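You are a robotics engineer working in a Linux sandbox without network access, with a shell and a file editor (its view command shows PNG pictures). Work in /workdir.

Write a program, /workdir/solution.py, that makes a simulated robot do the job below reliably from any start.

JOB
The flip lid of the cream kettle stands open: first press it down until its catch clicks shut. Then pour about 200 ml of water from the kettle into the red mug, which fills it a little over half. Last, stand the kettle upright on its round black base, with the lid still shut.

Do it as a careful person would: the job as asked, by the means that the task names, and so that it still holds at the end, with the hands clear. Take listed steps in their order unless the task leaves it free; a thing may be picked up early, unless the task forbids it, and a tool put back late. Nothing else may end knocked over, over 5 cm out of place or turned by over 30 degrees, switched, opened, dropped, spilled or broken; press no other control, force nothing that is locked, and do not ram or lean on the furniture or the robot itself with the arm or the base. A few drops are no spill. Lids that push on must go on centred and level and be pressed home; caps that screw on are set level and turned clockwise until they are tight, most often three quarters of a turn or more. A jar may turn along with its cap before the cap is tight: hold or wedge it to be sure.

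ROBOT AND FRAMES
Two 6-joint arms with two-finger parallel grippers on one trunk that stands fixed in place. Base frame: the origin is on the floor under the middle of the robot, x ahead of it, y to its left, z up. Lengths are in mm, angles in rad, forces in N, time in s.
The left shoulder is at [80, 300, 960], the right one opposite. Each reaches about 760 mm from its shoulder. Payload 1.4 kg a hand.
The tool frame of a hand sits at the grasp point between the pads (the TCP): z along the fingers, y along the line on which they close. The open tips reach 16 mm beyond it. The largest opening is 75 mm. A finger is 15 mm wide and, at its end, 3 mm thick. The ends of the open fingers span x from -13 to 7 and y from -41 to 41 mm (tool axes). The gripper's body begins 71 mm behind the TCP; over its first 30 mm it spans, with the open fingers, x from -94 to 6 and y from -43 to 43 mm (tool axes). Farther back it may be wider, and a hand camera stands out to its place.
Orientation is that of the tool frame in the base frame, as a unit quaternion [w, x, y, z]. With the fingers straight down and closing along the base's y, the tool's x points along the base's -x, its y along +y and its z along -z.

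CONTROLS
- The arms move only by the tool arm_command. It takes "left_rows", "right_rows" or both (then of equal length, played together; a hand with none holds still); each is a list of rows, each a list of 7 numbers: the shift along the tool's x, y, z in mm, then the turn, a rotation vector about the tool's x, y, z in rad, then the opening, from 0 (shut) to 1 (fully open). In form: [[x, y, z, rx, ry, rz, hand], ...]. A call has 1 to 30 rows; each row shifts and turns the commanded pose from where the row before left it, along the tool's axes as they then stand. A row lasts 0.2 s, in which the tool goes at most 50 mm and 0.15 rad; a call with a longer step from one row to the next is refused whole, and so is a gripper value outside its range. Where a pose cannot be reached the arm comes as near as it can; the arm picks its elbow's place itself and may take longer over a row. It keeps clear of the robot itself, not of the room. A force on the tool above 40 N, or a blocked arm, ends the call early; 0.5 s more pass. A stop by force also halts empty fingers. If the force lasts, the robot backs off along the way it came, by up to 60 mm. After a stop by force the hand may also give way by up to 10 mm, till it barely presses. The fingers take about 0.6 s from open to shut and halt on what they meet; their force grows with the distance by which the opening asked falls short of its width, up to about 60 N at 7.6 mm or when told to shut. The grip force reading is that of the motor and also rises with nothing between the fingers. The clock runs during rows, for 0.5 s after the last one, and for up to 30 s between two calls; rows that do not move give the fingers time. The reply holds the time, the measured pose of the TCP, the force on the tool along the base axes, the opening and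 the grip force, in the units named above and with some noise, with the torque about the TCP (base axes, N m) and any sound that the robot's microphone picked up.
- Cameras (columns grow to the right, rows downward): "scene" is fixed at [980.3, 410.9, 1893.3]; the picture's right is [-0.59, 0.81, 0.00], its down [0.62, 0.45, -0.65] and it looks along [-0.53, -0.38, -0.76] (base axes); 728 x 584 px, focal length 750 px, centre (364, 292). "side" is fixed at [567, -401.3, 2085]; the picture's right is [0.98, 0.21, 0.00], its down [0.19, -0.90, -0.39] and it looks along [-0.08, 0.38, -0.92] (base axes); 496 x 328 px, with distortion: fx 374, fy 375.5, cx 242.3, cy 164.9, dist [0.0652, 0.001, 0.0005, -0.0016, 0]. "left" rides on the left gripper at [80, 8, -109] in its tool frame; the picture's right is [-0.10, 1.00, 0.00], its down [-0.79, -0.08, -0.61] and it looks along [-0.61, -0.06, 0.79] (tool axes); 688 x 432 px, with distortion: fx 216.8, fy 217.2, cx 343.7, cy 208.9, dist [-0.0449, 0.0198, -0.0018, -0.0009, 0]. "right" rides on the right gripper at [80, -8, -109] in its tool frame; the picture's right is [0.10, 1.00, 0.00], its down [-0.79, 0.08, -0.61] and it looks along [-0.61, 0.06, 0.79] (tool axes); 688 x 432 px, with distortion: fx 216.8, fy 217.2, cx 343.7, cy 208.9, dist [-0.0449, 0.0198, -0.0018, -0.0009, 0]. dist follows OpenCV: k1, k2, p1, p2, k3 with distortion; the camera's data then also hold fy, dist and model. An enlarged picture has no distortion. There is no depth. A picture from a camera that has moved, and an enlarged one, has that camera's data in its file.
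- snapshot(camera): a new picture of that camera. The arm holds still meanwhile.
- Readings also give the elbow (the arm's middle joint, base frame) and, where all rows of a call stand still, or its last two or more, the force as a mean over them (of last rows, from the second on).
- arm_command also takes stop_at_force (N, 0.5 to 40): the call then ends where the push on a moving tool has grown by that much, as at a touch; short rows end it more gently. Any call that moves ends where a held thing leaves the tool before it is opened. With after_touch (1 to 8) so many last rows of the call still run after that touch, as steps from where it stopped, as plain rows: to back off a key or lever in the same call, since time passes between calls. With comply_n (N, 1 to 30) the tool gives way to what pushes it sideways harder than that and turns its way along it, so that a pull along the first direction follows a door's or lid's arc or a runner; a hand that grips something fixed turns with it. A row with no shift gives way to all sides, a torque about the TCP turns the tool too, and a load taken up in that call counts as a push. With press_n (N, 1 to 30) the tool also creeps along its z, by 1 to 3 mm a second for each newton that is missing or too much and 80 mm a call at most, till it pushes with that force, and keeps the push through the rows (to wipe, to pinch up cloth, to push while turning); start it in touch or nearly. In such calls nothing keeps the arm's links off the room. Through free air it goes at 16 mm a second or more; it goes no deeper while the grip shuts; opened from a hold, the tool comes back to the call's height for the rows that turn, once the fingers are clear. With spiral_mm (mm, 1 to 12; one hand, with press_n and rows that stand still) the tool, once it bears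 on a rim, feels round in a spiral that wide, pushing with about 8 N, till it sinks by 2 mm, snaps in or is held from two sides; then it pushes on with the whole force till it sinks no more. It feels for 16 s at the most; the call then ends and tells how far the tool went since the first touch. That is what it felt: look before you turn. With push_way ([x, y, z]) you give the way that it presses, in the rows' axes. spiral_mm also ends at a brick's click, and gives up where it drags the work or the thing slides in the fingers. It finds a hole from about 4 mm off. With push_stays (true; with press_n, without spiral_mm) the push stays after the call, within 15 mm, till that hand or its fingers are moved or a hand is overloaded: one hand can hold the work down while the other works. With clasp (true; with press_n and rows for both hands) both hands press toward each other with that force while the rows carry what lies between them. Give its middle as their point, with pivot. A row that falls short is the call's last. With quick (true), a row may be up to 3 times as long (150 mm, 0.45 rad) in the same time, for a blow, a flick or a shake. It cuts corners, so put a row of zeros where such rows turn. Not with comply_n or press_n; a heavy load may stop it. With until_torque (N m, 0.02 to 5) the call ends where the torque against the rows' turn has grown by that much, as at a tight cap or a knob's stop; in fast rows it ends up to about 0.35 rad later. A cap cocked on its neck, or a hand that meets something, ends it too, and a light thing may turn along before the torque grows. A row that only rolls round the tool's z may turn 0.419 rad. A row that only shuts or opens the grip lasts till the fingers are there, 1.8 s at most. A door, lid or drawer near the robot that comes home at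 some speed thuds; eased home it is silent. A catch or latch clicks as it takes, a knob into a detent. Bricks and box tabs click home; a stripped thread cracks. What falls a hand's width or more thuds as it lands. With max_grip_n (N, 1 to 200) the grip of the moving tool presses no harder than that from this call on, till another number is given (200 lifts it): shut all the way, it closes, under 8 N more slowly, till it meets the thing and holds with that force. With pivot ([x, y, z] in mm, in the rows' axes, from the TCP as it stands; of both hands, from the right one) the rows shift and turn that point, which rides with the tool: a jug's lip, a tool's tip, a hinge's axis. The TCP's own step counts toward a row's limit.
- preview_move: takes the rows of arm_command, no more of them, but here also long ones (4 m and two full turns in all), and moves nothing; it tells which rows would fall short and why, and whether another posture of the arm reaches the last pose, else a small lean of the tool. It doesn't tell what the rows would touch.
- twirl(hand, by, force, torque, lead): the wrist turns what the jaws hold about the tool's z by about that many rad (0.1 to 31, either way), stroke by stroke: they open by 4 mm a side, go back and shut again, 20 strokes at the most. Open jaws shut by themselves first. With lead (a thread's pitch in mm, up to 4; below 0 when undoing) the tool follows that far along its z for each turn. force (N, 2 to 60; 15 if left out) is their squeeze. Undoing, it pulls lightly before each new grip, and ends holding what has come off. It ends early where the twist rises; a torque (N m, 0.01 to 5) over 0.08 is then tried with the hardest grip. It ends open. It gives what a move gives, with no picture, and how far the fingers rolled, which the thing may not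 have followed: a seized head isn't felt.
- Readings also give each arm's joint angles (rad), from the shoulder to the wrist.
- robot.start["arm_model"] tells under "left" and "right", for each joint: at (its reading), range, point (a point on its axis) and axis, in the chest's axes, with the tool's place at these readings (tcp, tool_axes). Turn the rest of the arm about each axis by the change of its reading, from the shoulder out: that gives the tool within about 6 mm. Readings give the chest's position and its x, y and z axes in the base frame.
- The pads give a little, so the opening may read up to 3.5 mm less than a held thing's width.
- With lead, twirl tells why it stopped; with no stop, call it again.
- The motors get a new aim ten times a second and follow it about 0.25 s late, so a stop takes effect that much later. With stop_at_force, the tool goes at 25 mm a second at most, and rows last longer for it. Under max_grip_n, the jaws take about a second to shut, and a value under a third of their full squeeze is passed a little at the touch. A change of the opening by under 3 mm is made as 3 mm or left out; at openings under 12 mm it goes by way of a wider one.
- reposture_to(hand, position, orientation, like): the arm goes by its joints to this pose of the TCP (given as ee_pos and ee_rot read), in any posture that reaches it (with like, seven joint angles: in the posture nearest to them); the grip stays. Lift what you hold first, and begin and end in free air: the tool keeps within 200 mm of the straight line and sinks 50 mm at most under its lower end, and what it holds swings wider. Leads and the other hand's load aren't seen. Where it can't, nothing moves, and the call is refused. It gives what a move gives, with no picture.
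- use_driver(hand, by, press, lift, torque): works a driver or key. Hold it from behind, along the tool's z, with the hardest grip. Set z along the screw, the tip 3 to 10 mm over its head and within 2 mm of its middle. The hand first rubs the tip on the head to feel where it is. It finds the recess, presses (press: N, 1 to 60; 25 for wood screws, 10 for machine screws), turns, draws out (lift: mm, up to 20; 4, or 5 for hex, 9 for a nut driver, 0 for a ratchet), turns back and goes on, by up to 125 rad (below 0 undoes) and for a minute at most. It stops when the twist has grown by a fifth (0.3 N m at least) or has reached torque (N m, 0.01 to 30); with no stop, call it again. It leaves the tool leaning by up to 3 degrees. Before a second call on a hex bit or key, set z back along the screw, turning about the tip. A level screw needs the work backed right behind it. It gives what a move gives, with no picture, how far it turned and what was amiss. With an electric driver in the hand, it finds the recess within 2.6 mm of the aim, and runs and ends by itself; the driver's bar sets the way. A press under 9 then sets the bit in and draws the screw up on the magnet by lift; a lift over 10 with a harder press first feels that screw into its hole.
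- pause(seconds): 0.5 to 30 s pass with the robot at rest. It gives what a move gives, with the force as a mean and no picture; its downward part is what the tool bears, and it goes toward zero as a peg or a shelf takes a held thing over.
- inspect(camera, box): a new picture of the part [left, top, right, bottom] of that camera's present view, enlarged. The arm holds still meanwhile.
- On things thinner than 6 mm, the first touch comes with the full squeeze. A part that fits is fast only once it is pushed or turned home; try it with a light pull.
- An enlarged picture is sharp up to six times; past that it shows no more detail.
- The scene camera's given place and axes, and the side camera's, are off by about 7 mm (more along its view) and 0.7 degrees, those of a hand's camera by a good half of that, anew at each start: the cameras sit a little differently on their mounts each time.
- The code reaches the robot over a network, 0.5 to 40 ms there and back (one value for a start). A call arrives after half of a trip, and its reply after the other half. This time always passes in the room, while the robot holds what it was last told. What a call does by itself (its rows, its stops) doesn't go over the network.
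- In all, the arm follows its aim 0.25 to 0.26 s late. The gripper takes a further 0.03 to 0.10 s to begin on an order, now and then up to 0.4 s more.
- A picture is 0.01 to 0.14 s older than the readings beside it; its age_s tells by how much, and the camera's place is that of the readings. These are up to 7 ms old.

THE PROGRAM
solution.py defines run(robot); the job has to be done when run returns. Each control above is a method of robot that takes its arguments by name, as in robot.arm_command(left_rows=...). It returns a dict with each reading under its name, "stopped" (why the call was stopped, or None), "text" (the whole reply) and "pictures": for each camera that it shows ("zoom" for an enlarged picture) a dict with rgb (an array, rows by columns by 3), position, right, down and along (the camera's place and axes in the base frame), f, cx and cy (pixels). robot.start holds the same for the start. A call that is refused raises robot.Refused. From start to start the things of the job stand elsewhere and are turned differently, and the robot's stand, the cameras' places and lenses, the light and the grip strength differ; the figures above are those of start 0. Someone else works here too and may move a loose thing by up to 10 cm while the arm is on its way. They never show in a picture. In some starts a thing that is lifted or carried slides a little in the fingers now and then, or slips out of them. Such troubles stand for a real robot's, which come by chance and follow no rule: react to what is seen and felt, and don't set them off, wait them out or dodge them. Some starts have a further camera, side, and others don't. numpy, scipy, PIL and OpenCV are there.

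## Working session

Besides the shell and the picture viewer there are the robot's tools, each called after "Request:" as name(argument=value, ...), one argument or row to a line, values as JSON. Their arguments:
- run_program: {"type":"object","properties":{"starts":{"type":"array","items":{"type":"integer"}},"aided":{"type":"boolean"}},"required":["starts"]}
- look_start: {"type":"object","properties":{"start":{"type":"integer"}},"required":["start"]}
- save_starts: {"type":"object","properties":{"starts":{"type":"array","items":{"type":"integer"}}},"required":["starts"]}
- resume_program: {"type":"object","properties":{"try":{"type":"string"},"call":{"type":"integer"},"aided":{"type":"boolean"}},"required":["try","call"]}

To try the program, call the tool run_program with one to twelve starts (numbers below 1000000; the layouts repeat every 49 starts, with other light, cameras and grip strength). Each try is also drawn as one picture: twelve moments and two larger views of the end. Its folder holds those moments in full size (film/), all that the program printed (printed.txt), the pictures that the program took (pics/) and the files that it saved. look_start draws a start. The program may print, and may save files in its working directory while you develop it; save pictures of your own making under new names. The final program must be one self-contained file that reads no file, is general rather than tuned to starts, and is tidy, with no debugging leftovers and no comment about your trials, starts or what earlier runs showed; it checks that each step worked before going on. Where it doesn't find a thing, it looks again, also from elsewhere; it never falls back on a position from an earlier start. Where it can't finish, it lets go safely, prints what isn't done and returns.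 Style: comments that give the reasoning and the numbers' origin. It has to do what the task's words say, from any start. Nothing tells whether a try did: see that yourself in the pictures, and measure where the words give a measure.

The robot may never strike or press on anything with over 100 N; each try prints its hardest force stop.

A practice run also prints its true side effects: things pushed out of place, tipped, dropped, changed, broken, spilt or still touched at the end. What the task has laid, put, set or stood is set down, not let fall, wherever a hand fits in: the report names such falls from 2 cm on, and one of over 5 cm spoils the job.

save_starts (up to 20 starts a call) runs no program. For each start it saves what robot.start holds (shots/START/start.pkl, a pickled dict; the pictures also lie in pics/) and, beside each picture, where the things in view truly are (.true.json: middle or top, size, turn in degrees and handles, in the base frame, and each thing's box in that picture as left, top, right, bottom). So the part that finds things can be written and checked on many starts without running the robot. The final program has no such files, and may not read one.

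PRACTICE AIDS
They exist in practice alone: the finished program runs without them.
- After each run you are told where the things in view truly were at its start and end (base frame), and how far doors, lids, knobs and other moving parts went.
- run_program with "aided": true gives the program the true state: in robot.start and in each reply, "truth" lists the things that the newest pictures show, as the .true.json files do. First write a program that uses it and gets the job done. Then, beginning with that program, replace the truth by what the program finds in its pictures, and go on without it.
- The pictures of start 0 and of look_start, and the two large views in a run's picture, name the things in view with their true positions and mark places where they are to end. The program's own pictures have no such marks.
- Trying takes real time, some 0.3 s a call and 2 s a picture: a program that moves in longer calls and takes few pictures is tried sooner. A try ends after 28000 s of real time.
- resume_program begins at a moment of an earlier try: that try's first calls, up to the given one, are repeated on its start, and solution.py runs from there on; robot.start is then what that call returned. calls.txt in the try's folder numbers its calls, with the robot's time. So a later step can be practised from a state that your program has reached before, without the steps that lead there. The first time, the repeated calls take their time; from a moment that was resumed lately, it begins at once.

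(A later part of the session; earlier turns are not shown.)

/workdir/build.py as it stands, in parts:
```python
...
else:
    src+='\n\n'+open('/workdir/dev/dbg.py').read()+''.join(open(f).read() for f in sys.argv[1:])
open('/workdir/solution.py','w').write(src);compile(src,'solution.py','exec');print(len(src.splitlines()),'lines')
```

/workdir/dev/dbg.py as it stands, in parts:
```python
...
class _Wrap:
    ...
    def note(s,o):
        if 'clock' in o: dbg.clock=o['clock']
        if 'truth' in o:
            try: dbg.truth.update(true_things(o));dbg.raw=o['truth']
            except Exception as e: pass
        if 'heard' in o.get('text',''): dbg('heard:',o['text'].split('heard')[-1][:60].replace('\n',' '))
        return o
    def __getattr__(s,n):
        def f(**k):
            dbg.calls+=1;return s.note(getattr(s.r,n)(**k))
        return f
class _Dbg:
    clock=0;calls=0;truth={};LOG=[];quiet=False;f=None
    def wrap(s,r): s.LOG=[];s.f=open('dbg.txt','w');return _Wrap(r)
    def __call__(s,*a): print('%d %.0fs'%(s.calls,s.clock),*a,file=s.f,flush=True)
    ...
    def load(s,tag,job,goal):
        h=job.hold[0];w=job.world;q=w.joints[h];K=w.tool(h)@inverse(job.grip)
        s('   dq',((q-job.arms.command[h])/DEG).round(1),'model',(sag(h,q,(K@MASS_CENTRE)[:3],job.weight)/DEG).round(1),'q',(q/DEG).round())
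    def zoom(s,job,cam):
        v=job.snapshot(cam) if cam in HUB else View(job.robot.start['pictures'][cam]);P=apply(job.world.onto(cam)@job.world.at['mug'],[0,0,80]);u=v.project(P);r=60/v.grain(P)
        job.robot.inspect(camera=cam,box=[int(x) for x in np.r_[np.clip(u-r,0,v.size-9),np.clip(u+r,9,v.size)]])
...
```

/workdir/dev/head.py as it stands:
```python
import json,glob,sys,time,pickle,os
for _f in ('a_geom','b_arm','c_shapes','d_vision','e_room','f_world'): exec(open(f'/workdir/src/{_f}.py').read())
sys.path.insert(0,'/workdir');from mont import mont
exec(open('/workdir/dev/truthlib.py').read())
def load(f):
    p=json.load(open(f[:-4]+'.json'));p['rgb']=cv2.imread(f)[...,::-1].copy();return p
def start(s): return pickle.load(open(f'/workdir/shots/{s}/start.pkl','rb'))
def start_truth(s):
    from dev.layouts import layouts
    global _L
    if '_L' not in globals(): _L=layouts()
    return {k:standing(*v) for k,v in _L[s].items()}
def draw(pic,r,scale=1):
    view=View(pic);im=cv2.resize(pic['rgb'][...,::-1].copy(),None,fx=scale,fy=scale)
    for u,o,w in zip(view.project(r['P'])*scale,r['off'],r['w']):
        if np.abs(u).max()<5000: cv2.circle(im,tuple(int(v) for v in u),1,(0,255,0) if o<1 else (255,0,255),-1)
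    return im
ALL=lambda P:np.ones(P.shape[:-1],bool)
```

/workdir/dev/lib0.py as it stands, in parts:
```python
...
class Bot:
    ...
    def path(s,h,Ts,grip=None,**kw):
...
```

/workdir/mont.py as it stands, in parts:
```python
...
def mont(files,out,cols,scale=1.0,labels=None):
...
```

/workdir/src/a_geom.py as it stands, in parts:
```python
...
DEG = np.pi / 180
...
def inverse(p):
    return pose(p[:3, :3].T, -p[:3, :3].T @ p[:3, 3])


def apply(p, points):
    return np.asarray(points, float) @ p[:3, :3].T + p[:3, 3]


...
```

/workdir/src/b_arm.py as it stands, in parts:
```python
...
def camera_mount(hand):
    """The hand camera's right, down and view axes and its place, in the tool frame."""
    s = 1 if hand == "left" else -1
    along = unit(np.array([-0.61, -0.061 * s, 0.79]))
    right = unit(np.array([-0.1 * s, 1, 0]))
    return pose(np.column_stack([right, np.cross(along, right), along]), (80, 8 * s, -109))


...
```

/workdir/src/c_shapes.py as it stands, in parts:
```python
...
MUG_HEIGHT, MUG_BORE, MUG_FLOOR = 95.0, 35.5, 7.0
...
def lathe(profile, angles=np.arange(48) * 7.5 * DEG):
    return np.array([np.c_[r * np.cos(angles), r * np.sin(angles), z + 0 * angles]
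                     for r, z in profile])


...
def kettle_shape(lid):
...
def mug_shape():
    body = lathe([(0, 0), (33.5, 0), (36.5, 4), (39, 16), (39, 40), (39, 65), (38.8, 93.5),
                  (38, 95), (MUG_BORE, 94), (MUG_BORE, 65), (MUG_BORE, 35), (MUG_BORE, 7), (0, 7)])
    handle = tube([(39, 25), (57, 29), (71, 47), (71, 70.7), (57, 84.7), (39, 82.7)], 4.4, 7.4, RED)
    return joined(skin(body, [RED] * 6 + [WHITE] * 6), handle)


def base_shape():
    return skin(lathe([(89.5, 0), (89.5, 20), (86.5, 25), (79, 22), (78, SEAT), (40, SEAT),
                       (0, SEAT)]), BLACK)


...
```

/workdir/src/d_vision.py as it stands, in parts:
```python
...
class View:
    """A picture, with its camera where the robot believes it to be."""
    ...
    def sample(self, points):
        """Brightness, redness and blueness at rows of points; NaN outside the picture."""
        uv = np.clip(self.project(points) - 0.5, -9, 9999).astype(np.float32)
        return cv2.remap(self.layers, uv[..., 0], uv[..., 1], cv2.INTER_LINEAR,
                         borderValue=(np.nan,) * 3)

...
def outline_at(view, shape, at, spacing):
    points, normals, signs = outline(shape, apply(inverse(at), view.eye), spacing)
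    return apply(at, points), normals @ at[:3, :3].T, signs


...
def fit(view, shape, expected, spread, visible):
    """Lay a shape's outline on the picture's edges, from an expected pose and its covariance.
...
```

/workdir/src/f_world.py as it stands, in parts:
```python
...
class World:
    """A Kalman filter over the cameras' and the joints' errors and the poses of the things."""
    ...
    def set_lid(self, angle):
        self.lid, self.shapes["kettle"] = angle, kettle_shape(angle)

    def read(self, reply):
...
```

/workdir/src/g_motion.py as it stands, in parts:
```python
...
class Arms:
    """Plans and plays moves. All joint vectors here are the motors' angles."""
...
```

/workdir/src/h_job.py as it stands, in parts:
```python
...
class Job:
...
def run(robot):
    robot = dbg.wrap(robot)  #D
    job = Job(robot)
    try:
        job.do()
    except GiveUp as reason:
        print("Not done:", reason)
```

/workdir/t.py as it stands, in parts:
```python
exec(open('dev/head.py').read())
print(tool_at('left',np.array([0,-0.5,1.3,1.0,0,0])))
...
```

```bash
cd /workdir; cat runs/021_start0/dbg.txt; ls runs/021_start0 | head -20
```

```text
0 0s searched scene kettle True
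0 0s searched scene mug True
0 0s searched scene base True
3 14s found [630.  46. 929.] yaw -178.0 tilt 0.1 side 0.1 err [ 2.6  3.9 -1.3 -0.1  0.1  0.3]
3 14s lid plan 12 left True [ 0.49 -0.85 -0.21] [ 0.7   0.52 -0.49]
6 19s approach [628.  45. 929.] yaw -177.9 tilt 0.1 side 0.1 err [ 0.4  2.7 -1.5 -0.1  0.1  0.4]
8 19s lid {0: np.float64(0.84), 55: np.float64(0.7), 82: np.float64(0.85)}
8 19s swept click=False [628.  45. 929.] yaw -177.9 tilt 0.1 side 0.1 err [ 0.4  2.7 -1.5 -0.1  0.1  0.4]
10 24s lid plan 13 left True [ 0.49 -0.85 -0.21] [ 0.7   0.52 -0.49]
13 29s approach [627.  44. 928.] yaw -177.8 tilt 0.1 side 0.1 err [-0.1  2.3 -1.7 -0.1  0.1  0.4]
15 29s lid {0: np.float64(0.86), 55: np.float64(0.71), 82: np.float64(0.84)}
15 29s swept click=False [627.  44. 928.] yaw -177.8 tilt 0.1 side 0.1 err [-0.1  2.3 -1.7 -0.1  0.1  0.4]
17 34s lid plan 38 left True [ 0.96  0.17 -0.21] [ 0.05 -0.87 -0.49]
20 37s approach [629.  46. 928.] yaw -178.0 tilt 0.1 side 0.1 err [ 1.6  4.  -1.7 -0.1  0.1  0.3]
24 44s heard: : click
29 48s lid {0: np.float64(0.76), 55: np.float64(0.7), 82: np.float64(0.68)}
29 48s swept click=True [629.  46. 930.] yaw -178.0 tilt -0.0 side 0.0 err [ 1.6  4.  -0.  -0.   0.   0.3]
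30 48s take ('right', 1) now -36.16 ('left', -60, 65)
33 53s approach [629.  47. 930.] yaw -178.1 tilt 0.0 side 0.1 err [ 1.9  4.7 -0.1 -0.1  0.   0.2]
44 62s pinch w 21.8 [628.  46. 930.] yaw -178.0 tilt -0.1 side 0.0 err [ 0.7  3.8 -0.3 -0.  -0.1 -0.1]
49 69s spun [621.  37. 930.] yaw -117.0 tilt -0.2 side 0.1 err [ 1.8  5.3  0.3  0.3 -0.3 -0.2]
50 69s take ('right', 1) now 0.80 None
54 78s approach [622.  37. 930.] yaw -116.8 tilt -0.3 side 0.2 err [ 2.6  5.   0.4  0.4 -0.4  0. ]
67 85s grasp w 20.5 bar [ -0.3  -0.6 -19.1] [623.  37. 930.] yaw -115.6 tilt -0.6 side -0.1 err [ 1.2  3.3 -1.2 -0.5  0.1 -0. ] grip [-0.3 -4.8  1.   0.3 -2.8 -0.3]
68 85s pour 0.146 224.0
70 94s    dq [0.1 3.4 2.3 9.5 2.8 1.4] model [0.  2.7 3.  7.1 2.7 0.9] q [ 11.  -8.  97.  18. -69. -57.]
72 94s carried [ 362. -411. 1082.] yaw -135.4 tilt 65.3 side -1.3 err [ 2.5  4.6 -0.1  0.6 -0.4  0.1] off [ 1.5  2.6 -2.7  0.7  1.1  0.6] grip [ 0.4 -5.9  1.1  0.3 -4.  -0.4]
74 98s    dq [-0.1  3.3  3.1  7.7  2.7  1.1] model [0.  2.7 3.1 7.4 2.1 0.7] q [ 11. -10. 106.   7. -70. -60.]
76 98s pour 66 [ 364. -414. 1061.] yaw -135.8 tilt 65.3 side 0.4 err [ 2.9  5.   1.   0.3 -0.1  0.5] lip [ 1. -7. 45.] off [ 3.4 -1.2 -0.3  0.2 -0.8  0.2] grip [-0.1 -6.3  1.4  0.3 -4.  -0.5]
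79 101s    dq [-0.2  1.7  3.7  7.4  2.8  1.7] model [0.  2.6 3.  6.6 2.1 1.2] q [ 12. -10. 106.   7. -72. -64.]
81 101s pour 69 [ 354. -415. 1068.] yaw -135.9 tilt 68.8 side 0.0 err [ 4.   4.6  0.8  0.2 -0.2  0.9] lip [-9. -8. 39.] off [-6.2 -1.6  1.7  0.1 -0.1  0.1] grip [ 0.3 -6.4  1.6  0.3 -4.  -0.5]
84 104s    dq [-0.2  2.4  3.2  8.3  2.6  3.3] model [0.  2.7 2.9 5.9 2.2 1.8] q [ 13.  -6. 104.   5. -74. -68.]
86 104s pour 72 [ 361. -411. 1069.] yaw -136.1 tilt 72.3 side -0.5 err [ 3.6  5.3  0.7  0.5 -0.2  0.6] lip [-2. -6. 27.] off [ 0.2  0.9 -2.7  0.1  0.5 -0.1] grip [-0.1 -5.9  1.7  0.3 -4.2 -0.3]
89 108s    dq [-0.2  2.1  3.2  6.2  2.   2.3] model [0.  2.7 2.9 5.8 1.4 1.9] q [ 14.  -6. 104.  -0. -74. -73.]
91 108s pour 74 [ 362. -412. 1079.] yaw -136.2 tilt 73.6 side 0.9 err [2.6 6.  0.9 0.5 0.1 0.3] lip [-0. -7. 33.] off [ 1.  -0.7  4.1 -0.3 -0.9 -0.2] grip [-0.5 -5.3  1.6  0.4 -4.1 -0.2]
94 111s    dq [-0.2  2.2  3.9  5.3  1.6  2.4] model [0.  2.6 2.8 5.1 1.7 2.5] q [ 14.  -4. 103.   1. -75. -75.]
96 111s pour 76 [ 358. -413. 1079.] yaw -137.0 tilt 77.4 side -0.1 err [ 1.6  4.6  0.8 -0.2  0.5 -0. ] lip [-4. -8. 21.] off [-3.9 -1.5 -3.7 -0.9  1.  -1. ] grip [ 0.2 -5.   0.7  0.6 -3.7  0.1]
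99 115s    dq [-0.3  2.1  3.6  5.3  1.3  3.1] model [0.  2.7 2.8 5.2 1.5 2.4] q [ 15.  -3. 100.   1. -75. -76.]
101 115s pour 78 [ 364. -410. 1091.] yaw -136.2 tilt 77.0 side 0.4 err [ 0.7  4.4 -0.1 -0.2  0.6 -0.2] lip [ 1. -3. 35.] off [ 0.8  0.3  0.8  0.4 -1.  -0.2] grip [-0.7 -4.6  1.3  0.6 -3.9  0.2]
104 118s    dq [-0.2  1.9  3.9  4.7  1.5  2.9] model [0.  2.6 2.7 4.5 1.4 3.1] q [ 16.  -2. 100.   0. -75. -80.]
106 118s pour 80 [ 362. -410. 1097.] yaw -135.7 tilt 81.1 side -0.5 err [-0.5  3.7  0.7 -0.4  1.1 -0.3] lip [-3. -2. 28.] off [-2.3 -1.1 -0.4 -0.4  1.1  0.3] grip [ 0.  -4.7  0.8  0.5 -3.8  0.1]
109 121s    dq [-0.1  2.   3.1  5.4  1.1  3.8] model [0.  2.7 2.7 4.4 1.  3.1] q [ 16.  -1.  97.  -1. -76. -82.]
111 121s pour 82 [ 367. -407. 1106.] yaw -135.8 tilt 80.9 side 0.1 err [ 0.2  4.   0.7 -0.2  0.7  0.1] lip [ 3. -1. 37.] off [ 2.   1.3  1.9  0.7 -0.9  0.2] grip [-0.7 -5.   1.5  0.5 -4.1  0. ]
114 125s    dq [-0.2  2.2  2.3  3.6  0.3  2.9] model [0.  2.7 2.7 4.1 0.4 3.3] q [ 16.   0.  97.  -5. -77. -87.]
116 125s pour 83 [ 366. -407. 1112.] yaw -136.6 tilt 82.1 side 0.7 err [1.3 3.6 0.6 0.1 0.5 0.3] lip [ 3. -4. 38.] off [ 0.4  0.1  4.6  0.1 -1.1 -0.6] grip [-0.1 -4.7  1.4  0.4 -4.2 -0.1]
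119 130s    dq [0.3 3.3 2.3 5.7 1.3 1. ] model [0.  2.7 3.  6.6 2.3 1.2] q [ 13.  -7. 104.   8. -72. -62.]
121 130s pour 68 [ 365. -409. 1062.] yaw -136.2 tilt 68.0 side 0.2 err [ 1.   2.8 -1.8  0.  -0.2  0. ] lip [ 3.  1. 39.] off [ 4.   3.2 -3.6 -0.1 -0.1 -0.2] grip [-0.5 -5.   2.1  0.3 -4.4  0.1]
123 130s base {('left', 1): np.float64(1.0), ('left', -1): np.float64(1.0), ('right', 1): np.float64(-36.16), ('right', -1): np.float64(-36.16)}
123 130s set down 111 1015 1.0 1.0
125 139s    dq [-0.  -0.4  0.2  1.5  0.3  0.2] model [ 0.   4.1  3.4 13.2 -1.1 -6.7] q [ 30.  23. 100. -15. -21.  -0.]
127 139s carried [538.  57. 928.] yaw -80.4 tilt 0.9 side -0.6 err [ 1.7  3.1 -2.7 -0.5  0.2 -0.2] off [-2.2 -2.6 -1.9 -1.   0.4 -0.4] grip [-1.9 -3.7  1.2  0.4 -3.6  0.8]
132 143s let go [539.  58. 927.] yaw -79.2 tilt 0.5 side -0.0 err [ 2.9  3.9 -2.8 -0.3 -0.2  0.3]
133 143s take ('left', 1) now 1.00 None
137 152s approach [540.  58. 928.] yaw -79.3 tilt 0.4 side -0.1 err [ 3.5  4.1 -1.9 -0.3 -0.1  0.3]
151 160s grasp w 20.8 bar [ -2.9  -0.2 -17.5] [542.  56. 930.] yaw -76.5 tilt -0.3 side -0.2 err [ 3.8  3.6 -1.6 -0.8 -0.5 -0.2] grip [ 0.9 -7.  -1.3 -0.1 -2.8 -2.6]
156 164s let go [541.  56. 929.] yaw -74.8 tilt 0.3 side -0.1 err [ 2.7  4.  -1.1 -0.3  0.2  0.2]
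157 164s take ('left', 1) now -36.16 ('left', 25, -100)
160 168s approach [541.  56. 929.] yaw -74.9 tilt 0.4 side -0.1 err [ 2.6  3.9 -1.2 -0.4  0.2  0.1]
166 173s pinch w 22.1 [541.  56. 929.] yaw -74.9 tilt 0.4 side -0.1 err [ 2.6  3.9 -1.1 -0.4  0.2  0.1]
171 182s spun [545.  56. 930.] yaw -171.6 tilt -0.0 side 0.1 err [ 2.7  4.7 -0.4 -0.2  0.1  0.2]
172 182s take ('left', 1) now 1.00 None
175 185s   miss left mug [0.54 0.49 2.02]
175 185s approach [545.  56. 929.] yaw -171.5 tilt 0.1 side 0.1 err [ 2.3  4.2 -0.8 -0.3  0.2  0.3]
187 192s grasp w 20.8 bar [ -1.9   1.1 -16.3] [545.  52. 930.] yaw -168.5 tilt -0.4 side -0.1 err [ 1.3  4.1 -1.9 -0.5  1.  -0.1] grip [ 2.  -8.   0.  -0.1 -2.5 -2.4]
192 195s let go [547.  52. 930.] yaw -167.2 tilt 0.0 side 0.2 err [ 2.7  4.6 -0.  -0.3 -0.1  0.6]
193 195s take ('left', 1) now 1.00 None
196 198s approach [547.  52. 930.] yaw -167.2 tilt 0.1 side 0.2 err [ 2.6  4.4 -0.3 -0.4 -0.   0.6]
208 205s grasp w 20.8 bar [ -0.1   0.5 -16.3] [546.  48. 930.] yaw -164.4 tilt -0.5 side -0.1 err [ 0.6  3.7 -2.2 -0.5  1.4 -0.2] grip [ 1.3 -7.5  1.9  0.6 -2.2 -2.3]
213 208s let go [548.  49. 930.] yaw -162.4 tilt 0.0 side 0.2 err [ 2.3  4.4 -0.2 -0.3  0.   0.6]
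214 208s take ('left', 1) now 0.20 ('left', -65, -10)
217 213s approach [548.  49. 930.] yaw -162.6 tilt 0.1 side 0.3 err [ 1.9  4.3 -0.5 -0.3  0.1  0.4]
223 217s pinch w 22.1 [548.  49. 929.] yaw -162.6 tilt 0.1 side 0.2 err [-0.1  4.2 -0.7 -0.3  0.1  0.4]
228 221s spun [550.  48. 930.] yaw -171.0 tilt 0.0 side 0.1 err [ 2.   5.6 -0.2 -0.   0.1  0. ]
229 221s take ('left', 1) now 1.00 None
232 226s approach [550.  47. 930.] yaw -170.8 tilt 0.1 side 0.2 err [ 2.1  5.2 -0.4 -0.   0.1  0.2]
244 233s grasp w 20.8 bar [ -1.5   0.1 -16.1] [549.  42. 930.] yaw -168.1 tilt -0.5 side -0.1 err [ 0.6  4.  -1.9 -0.6  1.1 -0. ] grip [ 1.  -8.   0.5  0.3 -2.3 -2.5]
249 237s let go [550.  44. 930.] yaw -166.4 tilt 0.1 side 0.3 err [ 2.6  4.5  0.5 -0.4  0.   0.4]
250 237s take ('left', 1) now 1.00 None
253 239s approach [550.  44. 930.] yaw -166.4 tilt 0.2 side 0.3 err [ 2.4  4.3  0.1 -0.3  0.1  0.3]
266 246s grasp w 20.8 bar [ -0.4  -0.1 -15.3] [550.  39. 930.] yaw -162.5 tilt -0.3 side -0.0 err [ 1.2  4.2 -1.5 -0.4  0.8 -0. ] grip [ 0.9 -8.5  1.9  0.4 -2.8 -3.2]
271 250s let go [551.  40. 930.] yaw -161.4 tilt 0.1 side 0.3 err [ 2.6  4.2  0.1 -0.5 -0.2  0.6]
272 250s take ('left', 1) now 0.20 ('left', -65, -10)
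275 254s approach [551.  40. 930.] yaw -161.5 tilt 0.1 side 0.3 err [ 2.5  4.1 -0.2 -0.5 -0.2  0.4]
280 258s pinch w 22.1 [551.  40. 930.] yaw -161.5 tilt 0.1 side 0.3 err [ 0.2  4.3 -0.5 -0.2  0.2  0.5]
285 262s spun [553.  39. 930.] yaw -169.3 tilt -0.0 side 0.1 err [ 2.2  5.   0.1 -0.2 -0.2  0.3]
286 262s take ('left', 1) now 1.00 None
289 266s approach [553.  38. 930.] yaw -169.1 tilt 0.1 side 0.2 err [ 2.3  4.6 -0.  -0.3 -0.1  0.5]
301 273s grasp w 20.8 bar [ -1.7   0.4 -15.6] [552.  33. 930.] yaw -165.9 tilt -0.3 side 0.0 err [ 0.8  4.3 -1.6 -0.3  0.8  0.1] grip [ 1.4 -8.6  0.4 -0.1 -2.5 -2.9]
306 277s let go [554.  34. 930.] yaw -164.6 tilt 0.1 side 0.3 err [ 2.   5.3 -0.  -0.1  0.   0.4]
calls.txt
dbg.txt
film
film.png
log.pkl
pics
printed.txt
solution.py
```

View /workdir/runs/021_start0/film.png

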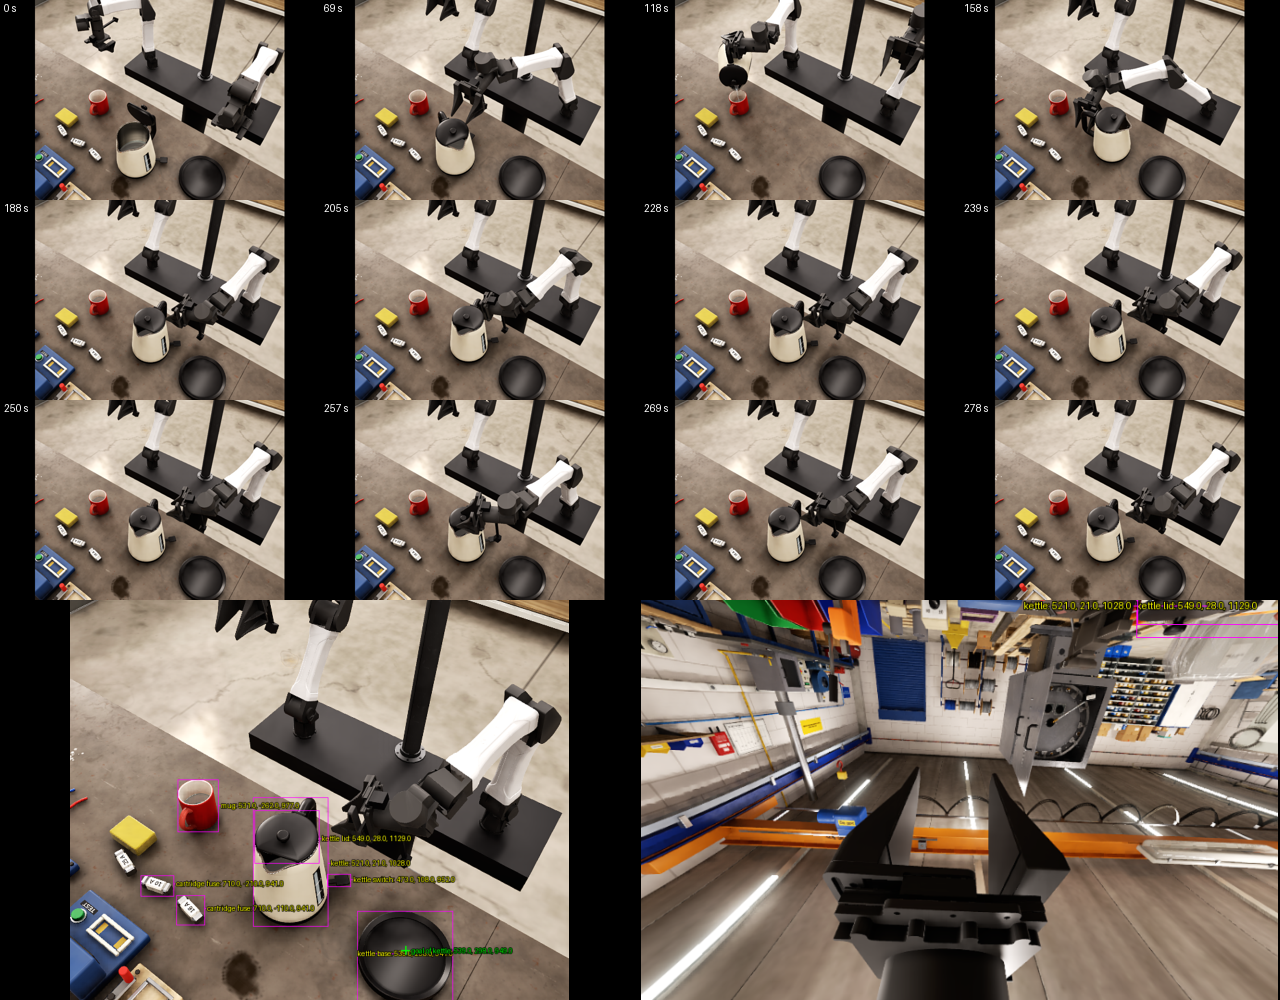

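```bash
cd /workdir; ls runs/021_start0/pics | grep png | tr '\n' ' '; sed -n 1,12p runs/021_start0/calls.txt; sed -n 137,156p runs/021_start0/calls.txt; cat mont.py
```

```text
000_left.png 000_right.png 000_scene.png 000_side.png 004_scene.png 006_scene.png 007_left.png 008_scene.png 009_left.png 011_scene.png 013_scene.png 014_left.png 015_scene.png 016_left.png 018_scene.png 020_scene.png 021_left.png 030_scene.png 031_left.png 032_scene.png 034_scene.png 035_left.png 040_scene.png 041_left.png 051_scene.png 052_left.png 053_scene.png 057_scene.png 058_right.png 061_scene.png 062_right.png 065_scene.png 066_right.png 070_scene.png 071_right.png 072_scene.png 076_scene.png 077_right.png 080_scene.png 081_right.png 082_zoom.png 085_scene.png 086_right.png 087_zoom.png 090_scene.png 091_right.png 092_zoom.png 095_scene.png 096_right.png 097_zoom.png 100_scene.png 101_right.png 102_zoom.png 105_scene.png 106_right.png 107_zoom.png 110_scene.png 111_right.png 112_zoom.png 115_scene.png 116_right.png 117_zoom.png 120_scene.png 121_right.png 122_zoom.png 125_scene.png 126_right.png 127_zoom.png 128_scene.png 132_scene.png 133_right.png 137_scene.png 138_right.png 139_scene.png 143_scene.png 144_left.png 147_scene.png 148_left.png 153_scene.png 154_left.png 157_scene.png 158_left.png 162_scene.png 163_left.png 164_scene.png 166_scene.png 167_left.png 171_scene.png 172_left.png 178_scene.png 179_left.png 180_scene.png 182_scene.png 183_left.png 186_scene.png 187_left.png 190_scene.png 191_left.png 194_scene.png 195_left.png 199_scene.png 200_left.png 201_scene.png 203_scene.png 204_left.png 207_scene.png 208_left.png 211_scene.png 212_left.png 215_scene.png 216_left.png 220_scene.png 221_left.png 222_scene.png 224_scene.png 225_left.png 229_scene.png 230_left.png 235_scene.png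 236_left.png 237_scene.png 239_scene.png 240_left.png 243_scene.png 244_left.png 247_scene.png 248_left.png 251_scene.png 252_left.png 256_scene.png 257_left.png 258_scene.png 260_scene.png 261_left.png 265_scene.png 266_left.png 269_scene.png 270_left.png 273_scene.png 274_left.png 278_scene.png 279_left.png 280_scene.png 282_scene.png 283_left.png 286_scene.png 287_left.png 292_scene.png 293_left.png 294_scene.png 296_scene.png 297_left.png 300_scene.png 301_left.png 304_scene.png 305_left.png 308_scene.png 309_left.png 313_scene.png 314_left.png 1 11.0 s arm_command
2 14.2 s arm_command
3 14.2 s snapshot
4 19.0 s arm_command
5 19.0 s snapshot
6 19.7 s snapshot
7 19.9 s snapshot
8 20.0 s snapshot
9 24.0 s arm_command
10 24.0 s snapshot
11 28.7 s arm_command
12 28.7 s snapshot
137 152.3 s snapshot
138 153.4 s arm_command
139 154.1 s arm_command
140 154.2 s snapshot
141 154.3 s snapshot
142 155.3 s arm_command
143 156.1 s arm_command
144 156.8 s arm_command
145 157.6 s arm_command
146 157.6 s snapshot
147 157.7 s snapshot
148 159.0 s arm_command
149 159.9 s arm_command
150 159.9 s snapshot
151 160.1 s snapshot
152 161.1 s arm_command
153 162.9 s arm_command
154 164.4 s arm_command
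155 164.4 s snapshot
156 165.1 s snapshot
import sys,cv2,numpy as np
def mont(files,out,cols,scale=1.0,labels=None):
    ims=[cv2.imread(f) if isinstance(f,str) else f for f in files]
    h=max(i.shape[0] for i in ims);w=max(i.shape[1] for i in ims)
    rows=(len(ims)+cols-1)//cols
    M=np.zeros((rows*h,cols*w,3),np.uint8)
    for k,i in enumerate(ims):
        i=i.copy()
        if labels: cv2.putText(i,str(labels[k]),(5,25),0,0.8,(0,255,0),2)
        M[k//cols*h:k//cols*h+i.shape[0],k%cols*w:k%cols*w+i.shape[1]]=i
    if scale!=1: M=cv2.resize(M,None,fx=scale,fy=scale,interpolation=cv2.INTER_AREA)
    cv2.imwrite(out,M)
```

```bash
cd /workdir; python -c "
from mont import mont
d='runs/021_start0/pics/'
f=['007_left','021_left','066_right','071_right','191_left','195_left']
mont([d+x+'.png' for x in f],'v/a.png',2,0.9,f)"
```

```text
(no output)
```

View /workdir/v/a.png

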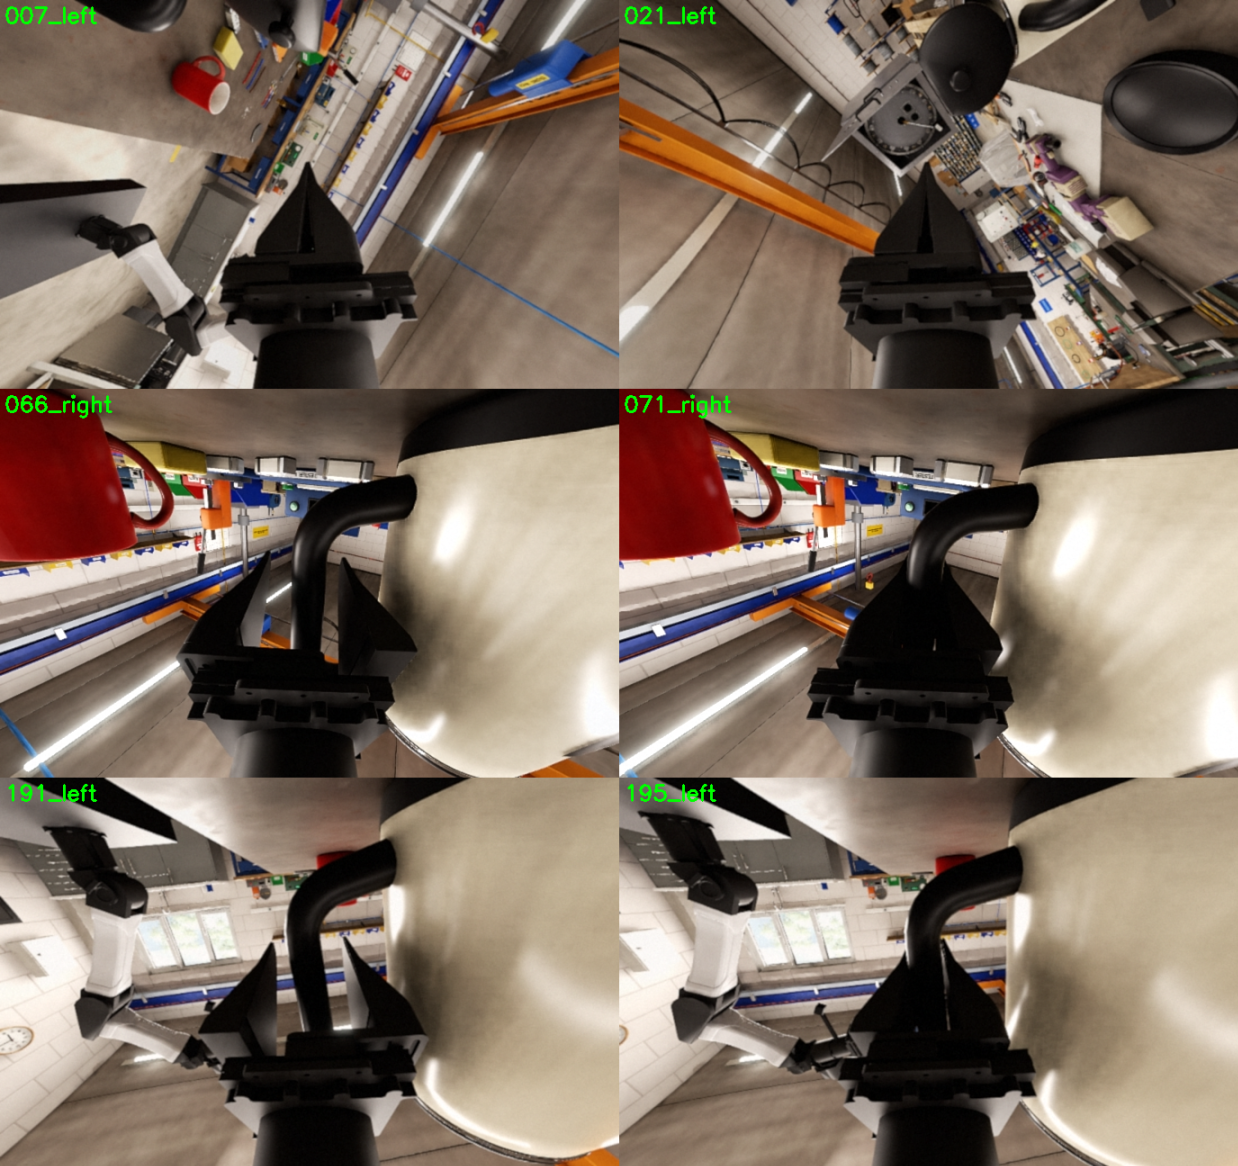

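```bash
cd /workdir; df -h . | tail -1; du -sh runs; python - <<'E'
import re
p='dev/dbg.py';s=open(p).read()
s=s.replace("""            dbg.calls+=1;return s.note(getattr(s.r,n)(**k))""","""            if n in('snapshot','inspect'): dbg.keep(n,k)
            dbg.calls+=1;return s.note(getattr(s.r,n)(**k))""")
s=s.replace("""    def wrap(s,r): s.LOG=[];s.f=open('dbg.txt','w');return _Wrap(r)""","""    job=None;npic=0
    def wrap(s,r): s.LOG=[];s.f=open('dbg.txt','w');s.sf=open('states.pkl','wb');s.calls=s.npic=0;s.job=None;return _Wrap(r)
    def keep(s,n,k):
        j=s.job
        pickle.dump(dict(calls=s.calls,pic=s.npic,kind=n,camera=k['camera'],clock=s.clock,truth=dict(s.truth),world={a:b for a,b in vars(j.world).items() if a!='shapes'},arms={a:b for a,b in vars(j.arms).items() if a not in('robot','world')},job={a:b for a,b in vars(j).items() if a not in('robot','world','arms','hull')}),s.sf);s.sf.flush();s.npic+=1""")
open(p,'w').write(s)
p='src/h_job.py';s=open(p).read()
s=s.replace("""    job = Job(robot)
""","""    job = Job(robot)
    dbg.job = job  #D
""")
open(p,'w').write(s)
p='dev/head.py';s=open(p).read()
s=s.replace("'f_world')","'f_world','g_motion','h_job')").replace("for _f in ('a_geom','b_arm','c_shapes','d_vision','e_room','f_world','g_motion','h_job'): exec(open(f'/workdir/src/{_f}.py').read())","for _f in sorted(glob.glob('/workdir/src/[a-z]_*.py')): exec(open(_f).read())")
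s+='''
class _D:
    truth={}
    def __call__(s,*a): print(*a)
    def __getattr__(s,n): return lambda *a,**k:None
dbg=_D()
def rundir(n): return sorted(glob.glob('/workdir/runs/%03d_*'%n))[0]
def states(n):
    d=rundir(n);f=open(d+'/states.pkl','rb');out=[]
    while True:
        try: out.append(pickle.load(f))
        except EOFError: break
    pics=[p for p in sorted(glob.glob(d+'/pics/*.png')) if not os.path.basename(p).startswith('000_')]
    for s,p in zip(out,pics[len(pics)-len(out):]): s['file']=p
    return out
import copy
def revive(s):
    j=Job.__new__(Job);w=World.__new__(World);a=Arms.__new__(Arms)
    vars(w).update(copy.deepcopy(s['world']));w.shapes={'mug':mug_shape(),'base':base_shape()};w.set_lid(w.lid)
    vars(a).update(copy.deepcopy(s['arms']));a.world=w;a.robot=None
    vars(j).update(copy.deepcopy(s['job']));j.world=w;j.arms=a;j.robot=None;j.hull=kettle_shape(0)[0].mean(1)[::9]
    return j
'''
open(p,'w').write(s)
E
python - <<'E'
exec(open('/workdir/dev/head.py').read())
L=pickle.load(open('/workdir/runs/021_start0/log.pkl','rb'))
for e in L:
    if e['tag'].startswith('grasp'):
        h=e['hold'][0];K=e['at']['kettle'];T=K@e['grip'];eye=apply(T@camera_mount(h),[0,0,0])
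        pic=load('/workdir/runs/021_start0/pics/195_left.png');v=View(pic)
        C=T@camera_mount(h);v.eye=C[:3,3];v.axes=C[:3,:3].T
        P,N,S=outline_at(v,kettle_shape(0),K,4);ins=~np.isnan(v.sample(P[None])[0,:,0]);print(e['tag'],len(P),ins.sum())
E
```

```text
/dev/vda        252G  2.0G   80G   3% /
361M	runs
grasp w 20.5 bar [ -0.3  -0.6 -19.1] 410 229
grasp w 20.8 bar [ -2.9  -0.2 -17.5] 439 202
grasp w 20.8 bar [ -1.9   1.1 -16.3] 433 198
grasp w 20.8 bar [ -0.1   0.5 -16.3] 444 200
grasp w 20.8 bar [ -1.5   0.1 -16.1] 445 200
grasp w 20.8 bar [ -0.4  -0.1 -15.3] 455 199
grasp w 20.8 bar [ -1.7   0.4 -15.6] 447 200
```

```bash
cd /workdir; python -c "
from mont import mont
import glob,cv2
f=sorted(glob.glob('runs/021_start0/pics/*zoom.png'))
print(cv2.imread(f[0]).shape)
mont([cv2.resize(cv2.imread(x),(300,300),interpolation=cv2.INTER_AREA) for x in f],'v/a.png',5,1,[66,69,72,74,76,78,80,82,83,68])"
```

```text
(584, 728, 3)
```

View /workdir/v/a.png

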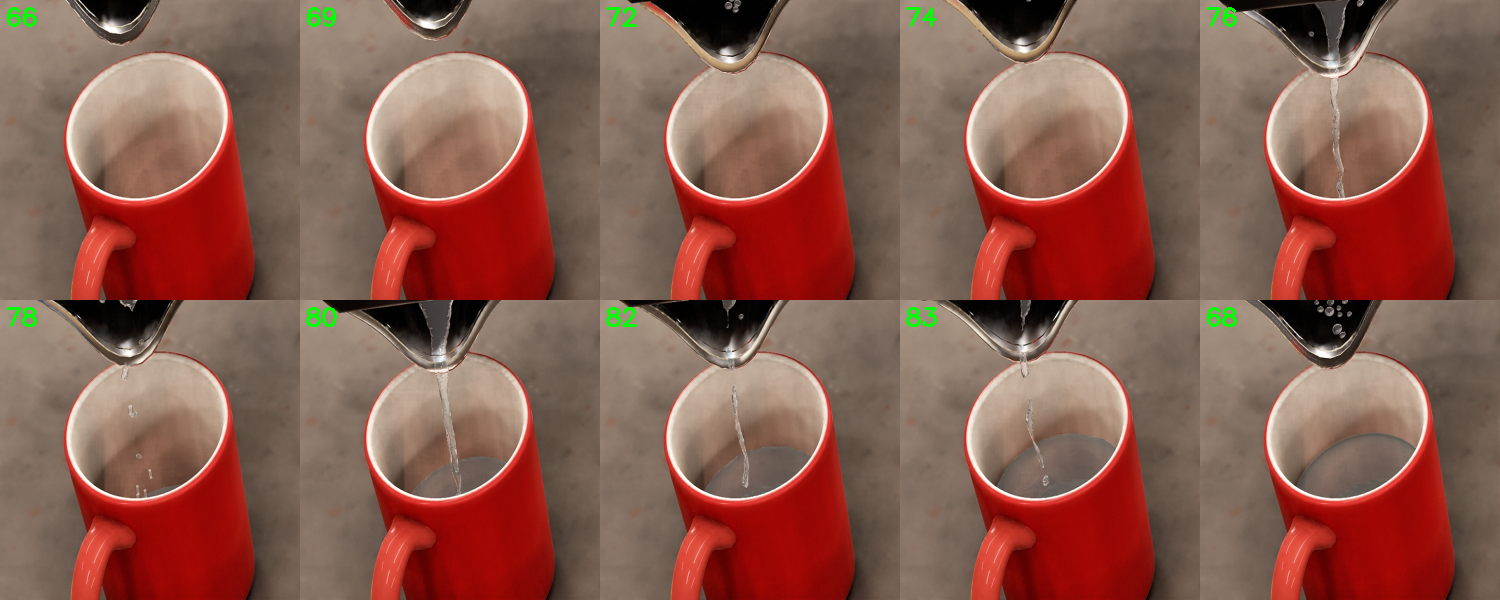

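```bash
cd /workdir; cat > t.py <<'E'
exec(open('/workdir/dev/head.py').read())
L=pickle.load(open('/workdir/runs/021_start0/log.pkl','rb'))
M=L[-1]['at']['mug'];print(M[:3,3],L[-1]['truth']['mug'][:3,3])
f=sorted(glob.glob('runs/021_start0/pics/*zoom.png'));out=[];ref=None
for x in f:
    p=load(x);v=View(p)
    at,S,shown,q=fit(v,mug_shape(),L[-1]['truth']['mug'],np.diag(np.array([10,10,10,.01,.01,.1])**2),ALL)
    eye=apply(inverse(at),v.eye);a0=np.arctan2(-eye[1],-eye[0])
    z=np.arange(92,6,-.5);ang=a0+np.linspace(-70,70,57)*DEG
    P=lathe([(MUG_BORE,h) for h in z],ang);W=v.sample(apply(at,P))
    if ref is None: ref=W
    D=W-ref
    print(x[-12:],round(q,2),at[:3,3].round(1),np.median(D[:,20:37,2],1)[::10].round(2))
    out.append(cv2.resize(np.hstack([np.clip(128+400*D[...,i],0,255) for i in (0,2)]).astype(np.uint8),None,fx=2,fy=2)[...,None].repeat(3,2))
mont(out,'v/a.png',5)
E
python t.py
```

```text
[ 516.09 -262.63  931.18] [ 512.65 -266.92  930.  ]
082_zoom.png 0.94 [ 521.4 -268.1  922.3] [0. 0. 0. 0. 0. 0. 0. 0. 0. 0. 0. 0. 0. 0. 0. 0. 0. 0.]
087_zoom.png 0.9 [ 521.2 -268.5  921.8] [-0.    0.    0.01  0.01  0.01  0.01  0.01  0.01  0.02  0.02  0.02  0.01  0.01  0.01  0.01  0.01 -0.   -0.  ]
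092_zoom.png 0.91 [ 521.1 -268.6  921.9] [-0.22 -0.02 -0.01 -0.01 -0.   -0.   -0.   -0.   -0.01 -0.01 -0.01 -0.02 -0.02 -0.02 -0.01 -0.01  0.07 -0.  ]
097_zoom.png 0.87 [ 521.2 -268.5  922.1] [-0.02 -0.02 -0.   -0.   -0.   -0.    0.   -0.   -0.   -0.01 -0.01 -0.02 -0.02 -0.01 -0.01 -0.    0.07  0.01]
102_zoom.png 0.87 [ 521.  -268.9  922. ] [-0.01 -0.02 -0.02 -0.01 -0.01 -0.    0.    0.01  0.01 -0.01 -0.01 -0.02 -0.02 -0.02 -0.01 -0.    0.23  0.03]
107_zoom.png 0.88 [ 521.4 -268.2  922.4] [-0.02 -0.01 -0.   -0.    0.   -0.   -0.    0.   -0.   -0.01 -0.01 -0.02 -0.02 -0.02 -0.01  0.27  0.06  0.  ]
112_zoom.png 0.89 [ 521.  -268.8  921.8] [-0.02 -0.02 -0.01 -0.    0.    0.    0.    0.01  0.01 -0.   -0.   -0.02  0.29  0.26  0.28  0.3   0.11  0.01]
117_zoom.png 0.86 [ 521.4 -268.2  922.7] [-0.01 -0.   -0.    0.    0.    0.01  0.01  0.01  0.01 -0.01 -0.    0.27  0.27  0.27  0.3   0.37  0.15  0.02]
122_zoom.png 0.88 [ 521.2 -268.6  922. ] [-0.01 -0.   -0.   -0.    0.    0.    0.    0.   -0.    0.29  0.24  0.24  0.25  0.28  0.3   0.39  0.1   0.01]
127_zoom.png 0.88 [ 521.  -268.8  922. ] [-0.03 -0.    0.   -0.    0.   -0.    0.    0.   -0.    0.3   0.24  0.23  0.24  0.26  0.28  0.38  0.18  0.02]
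```

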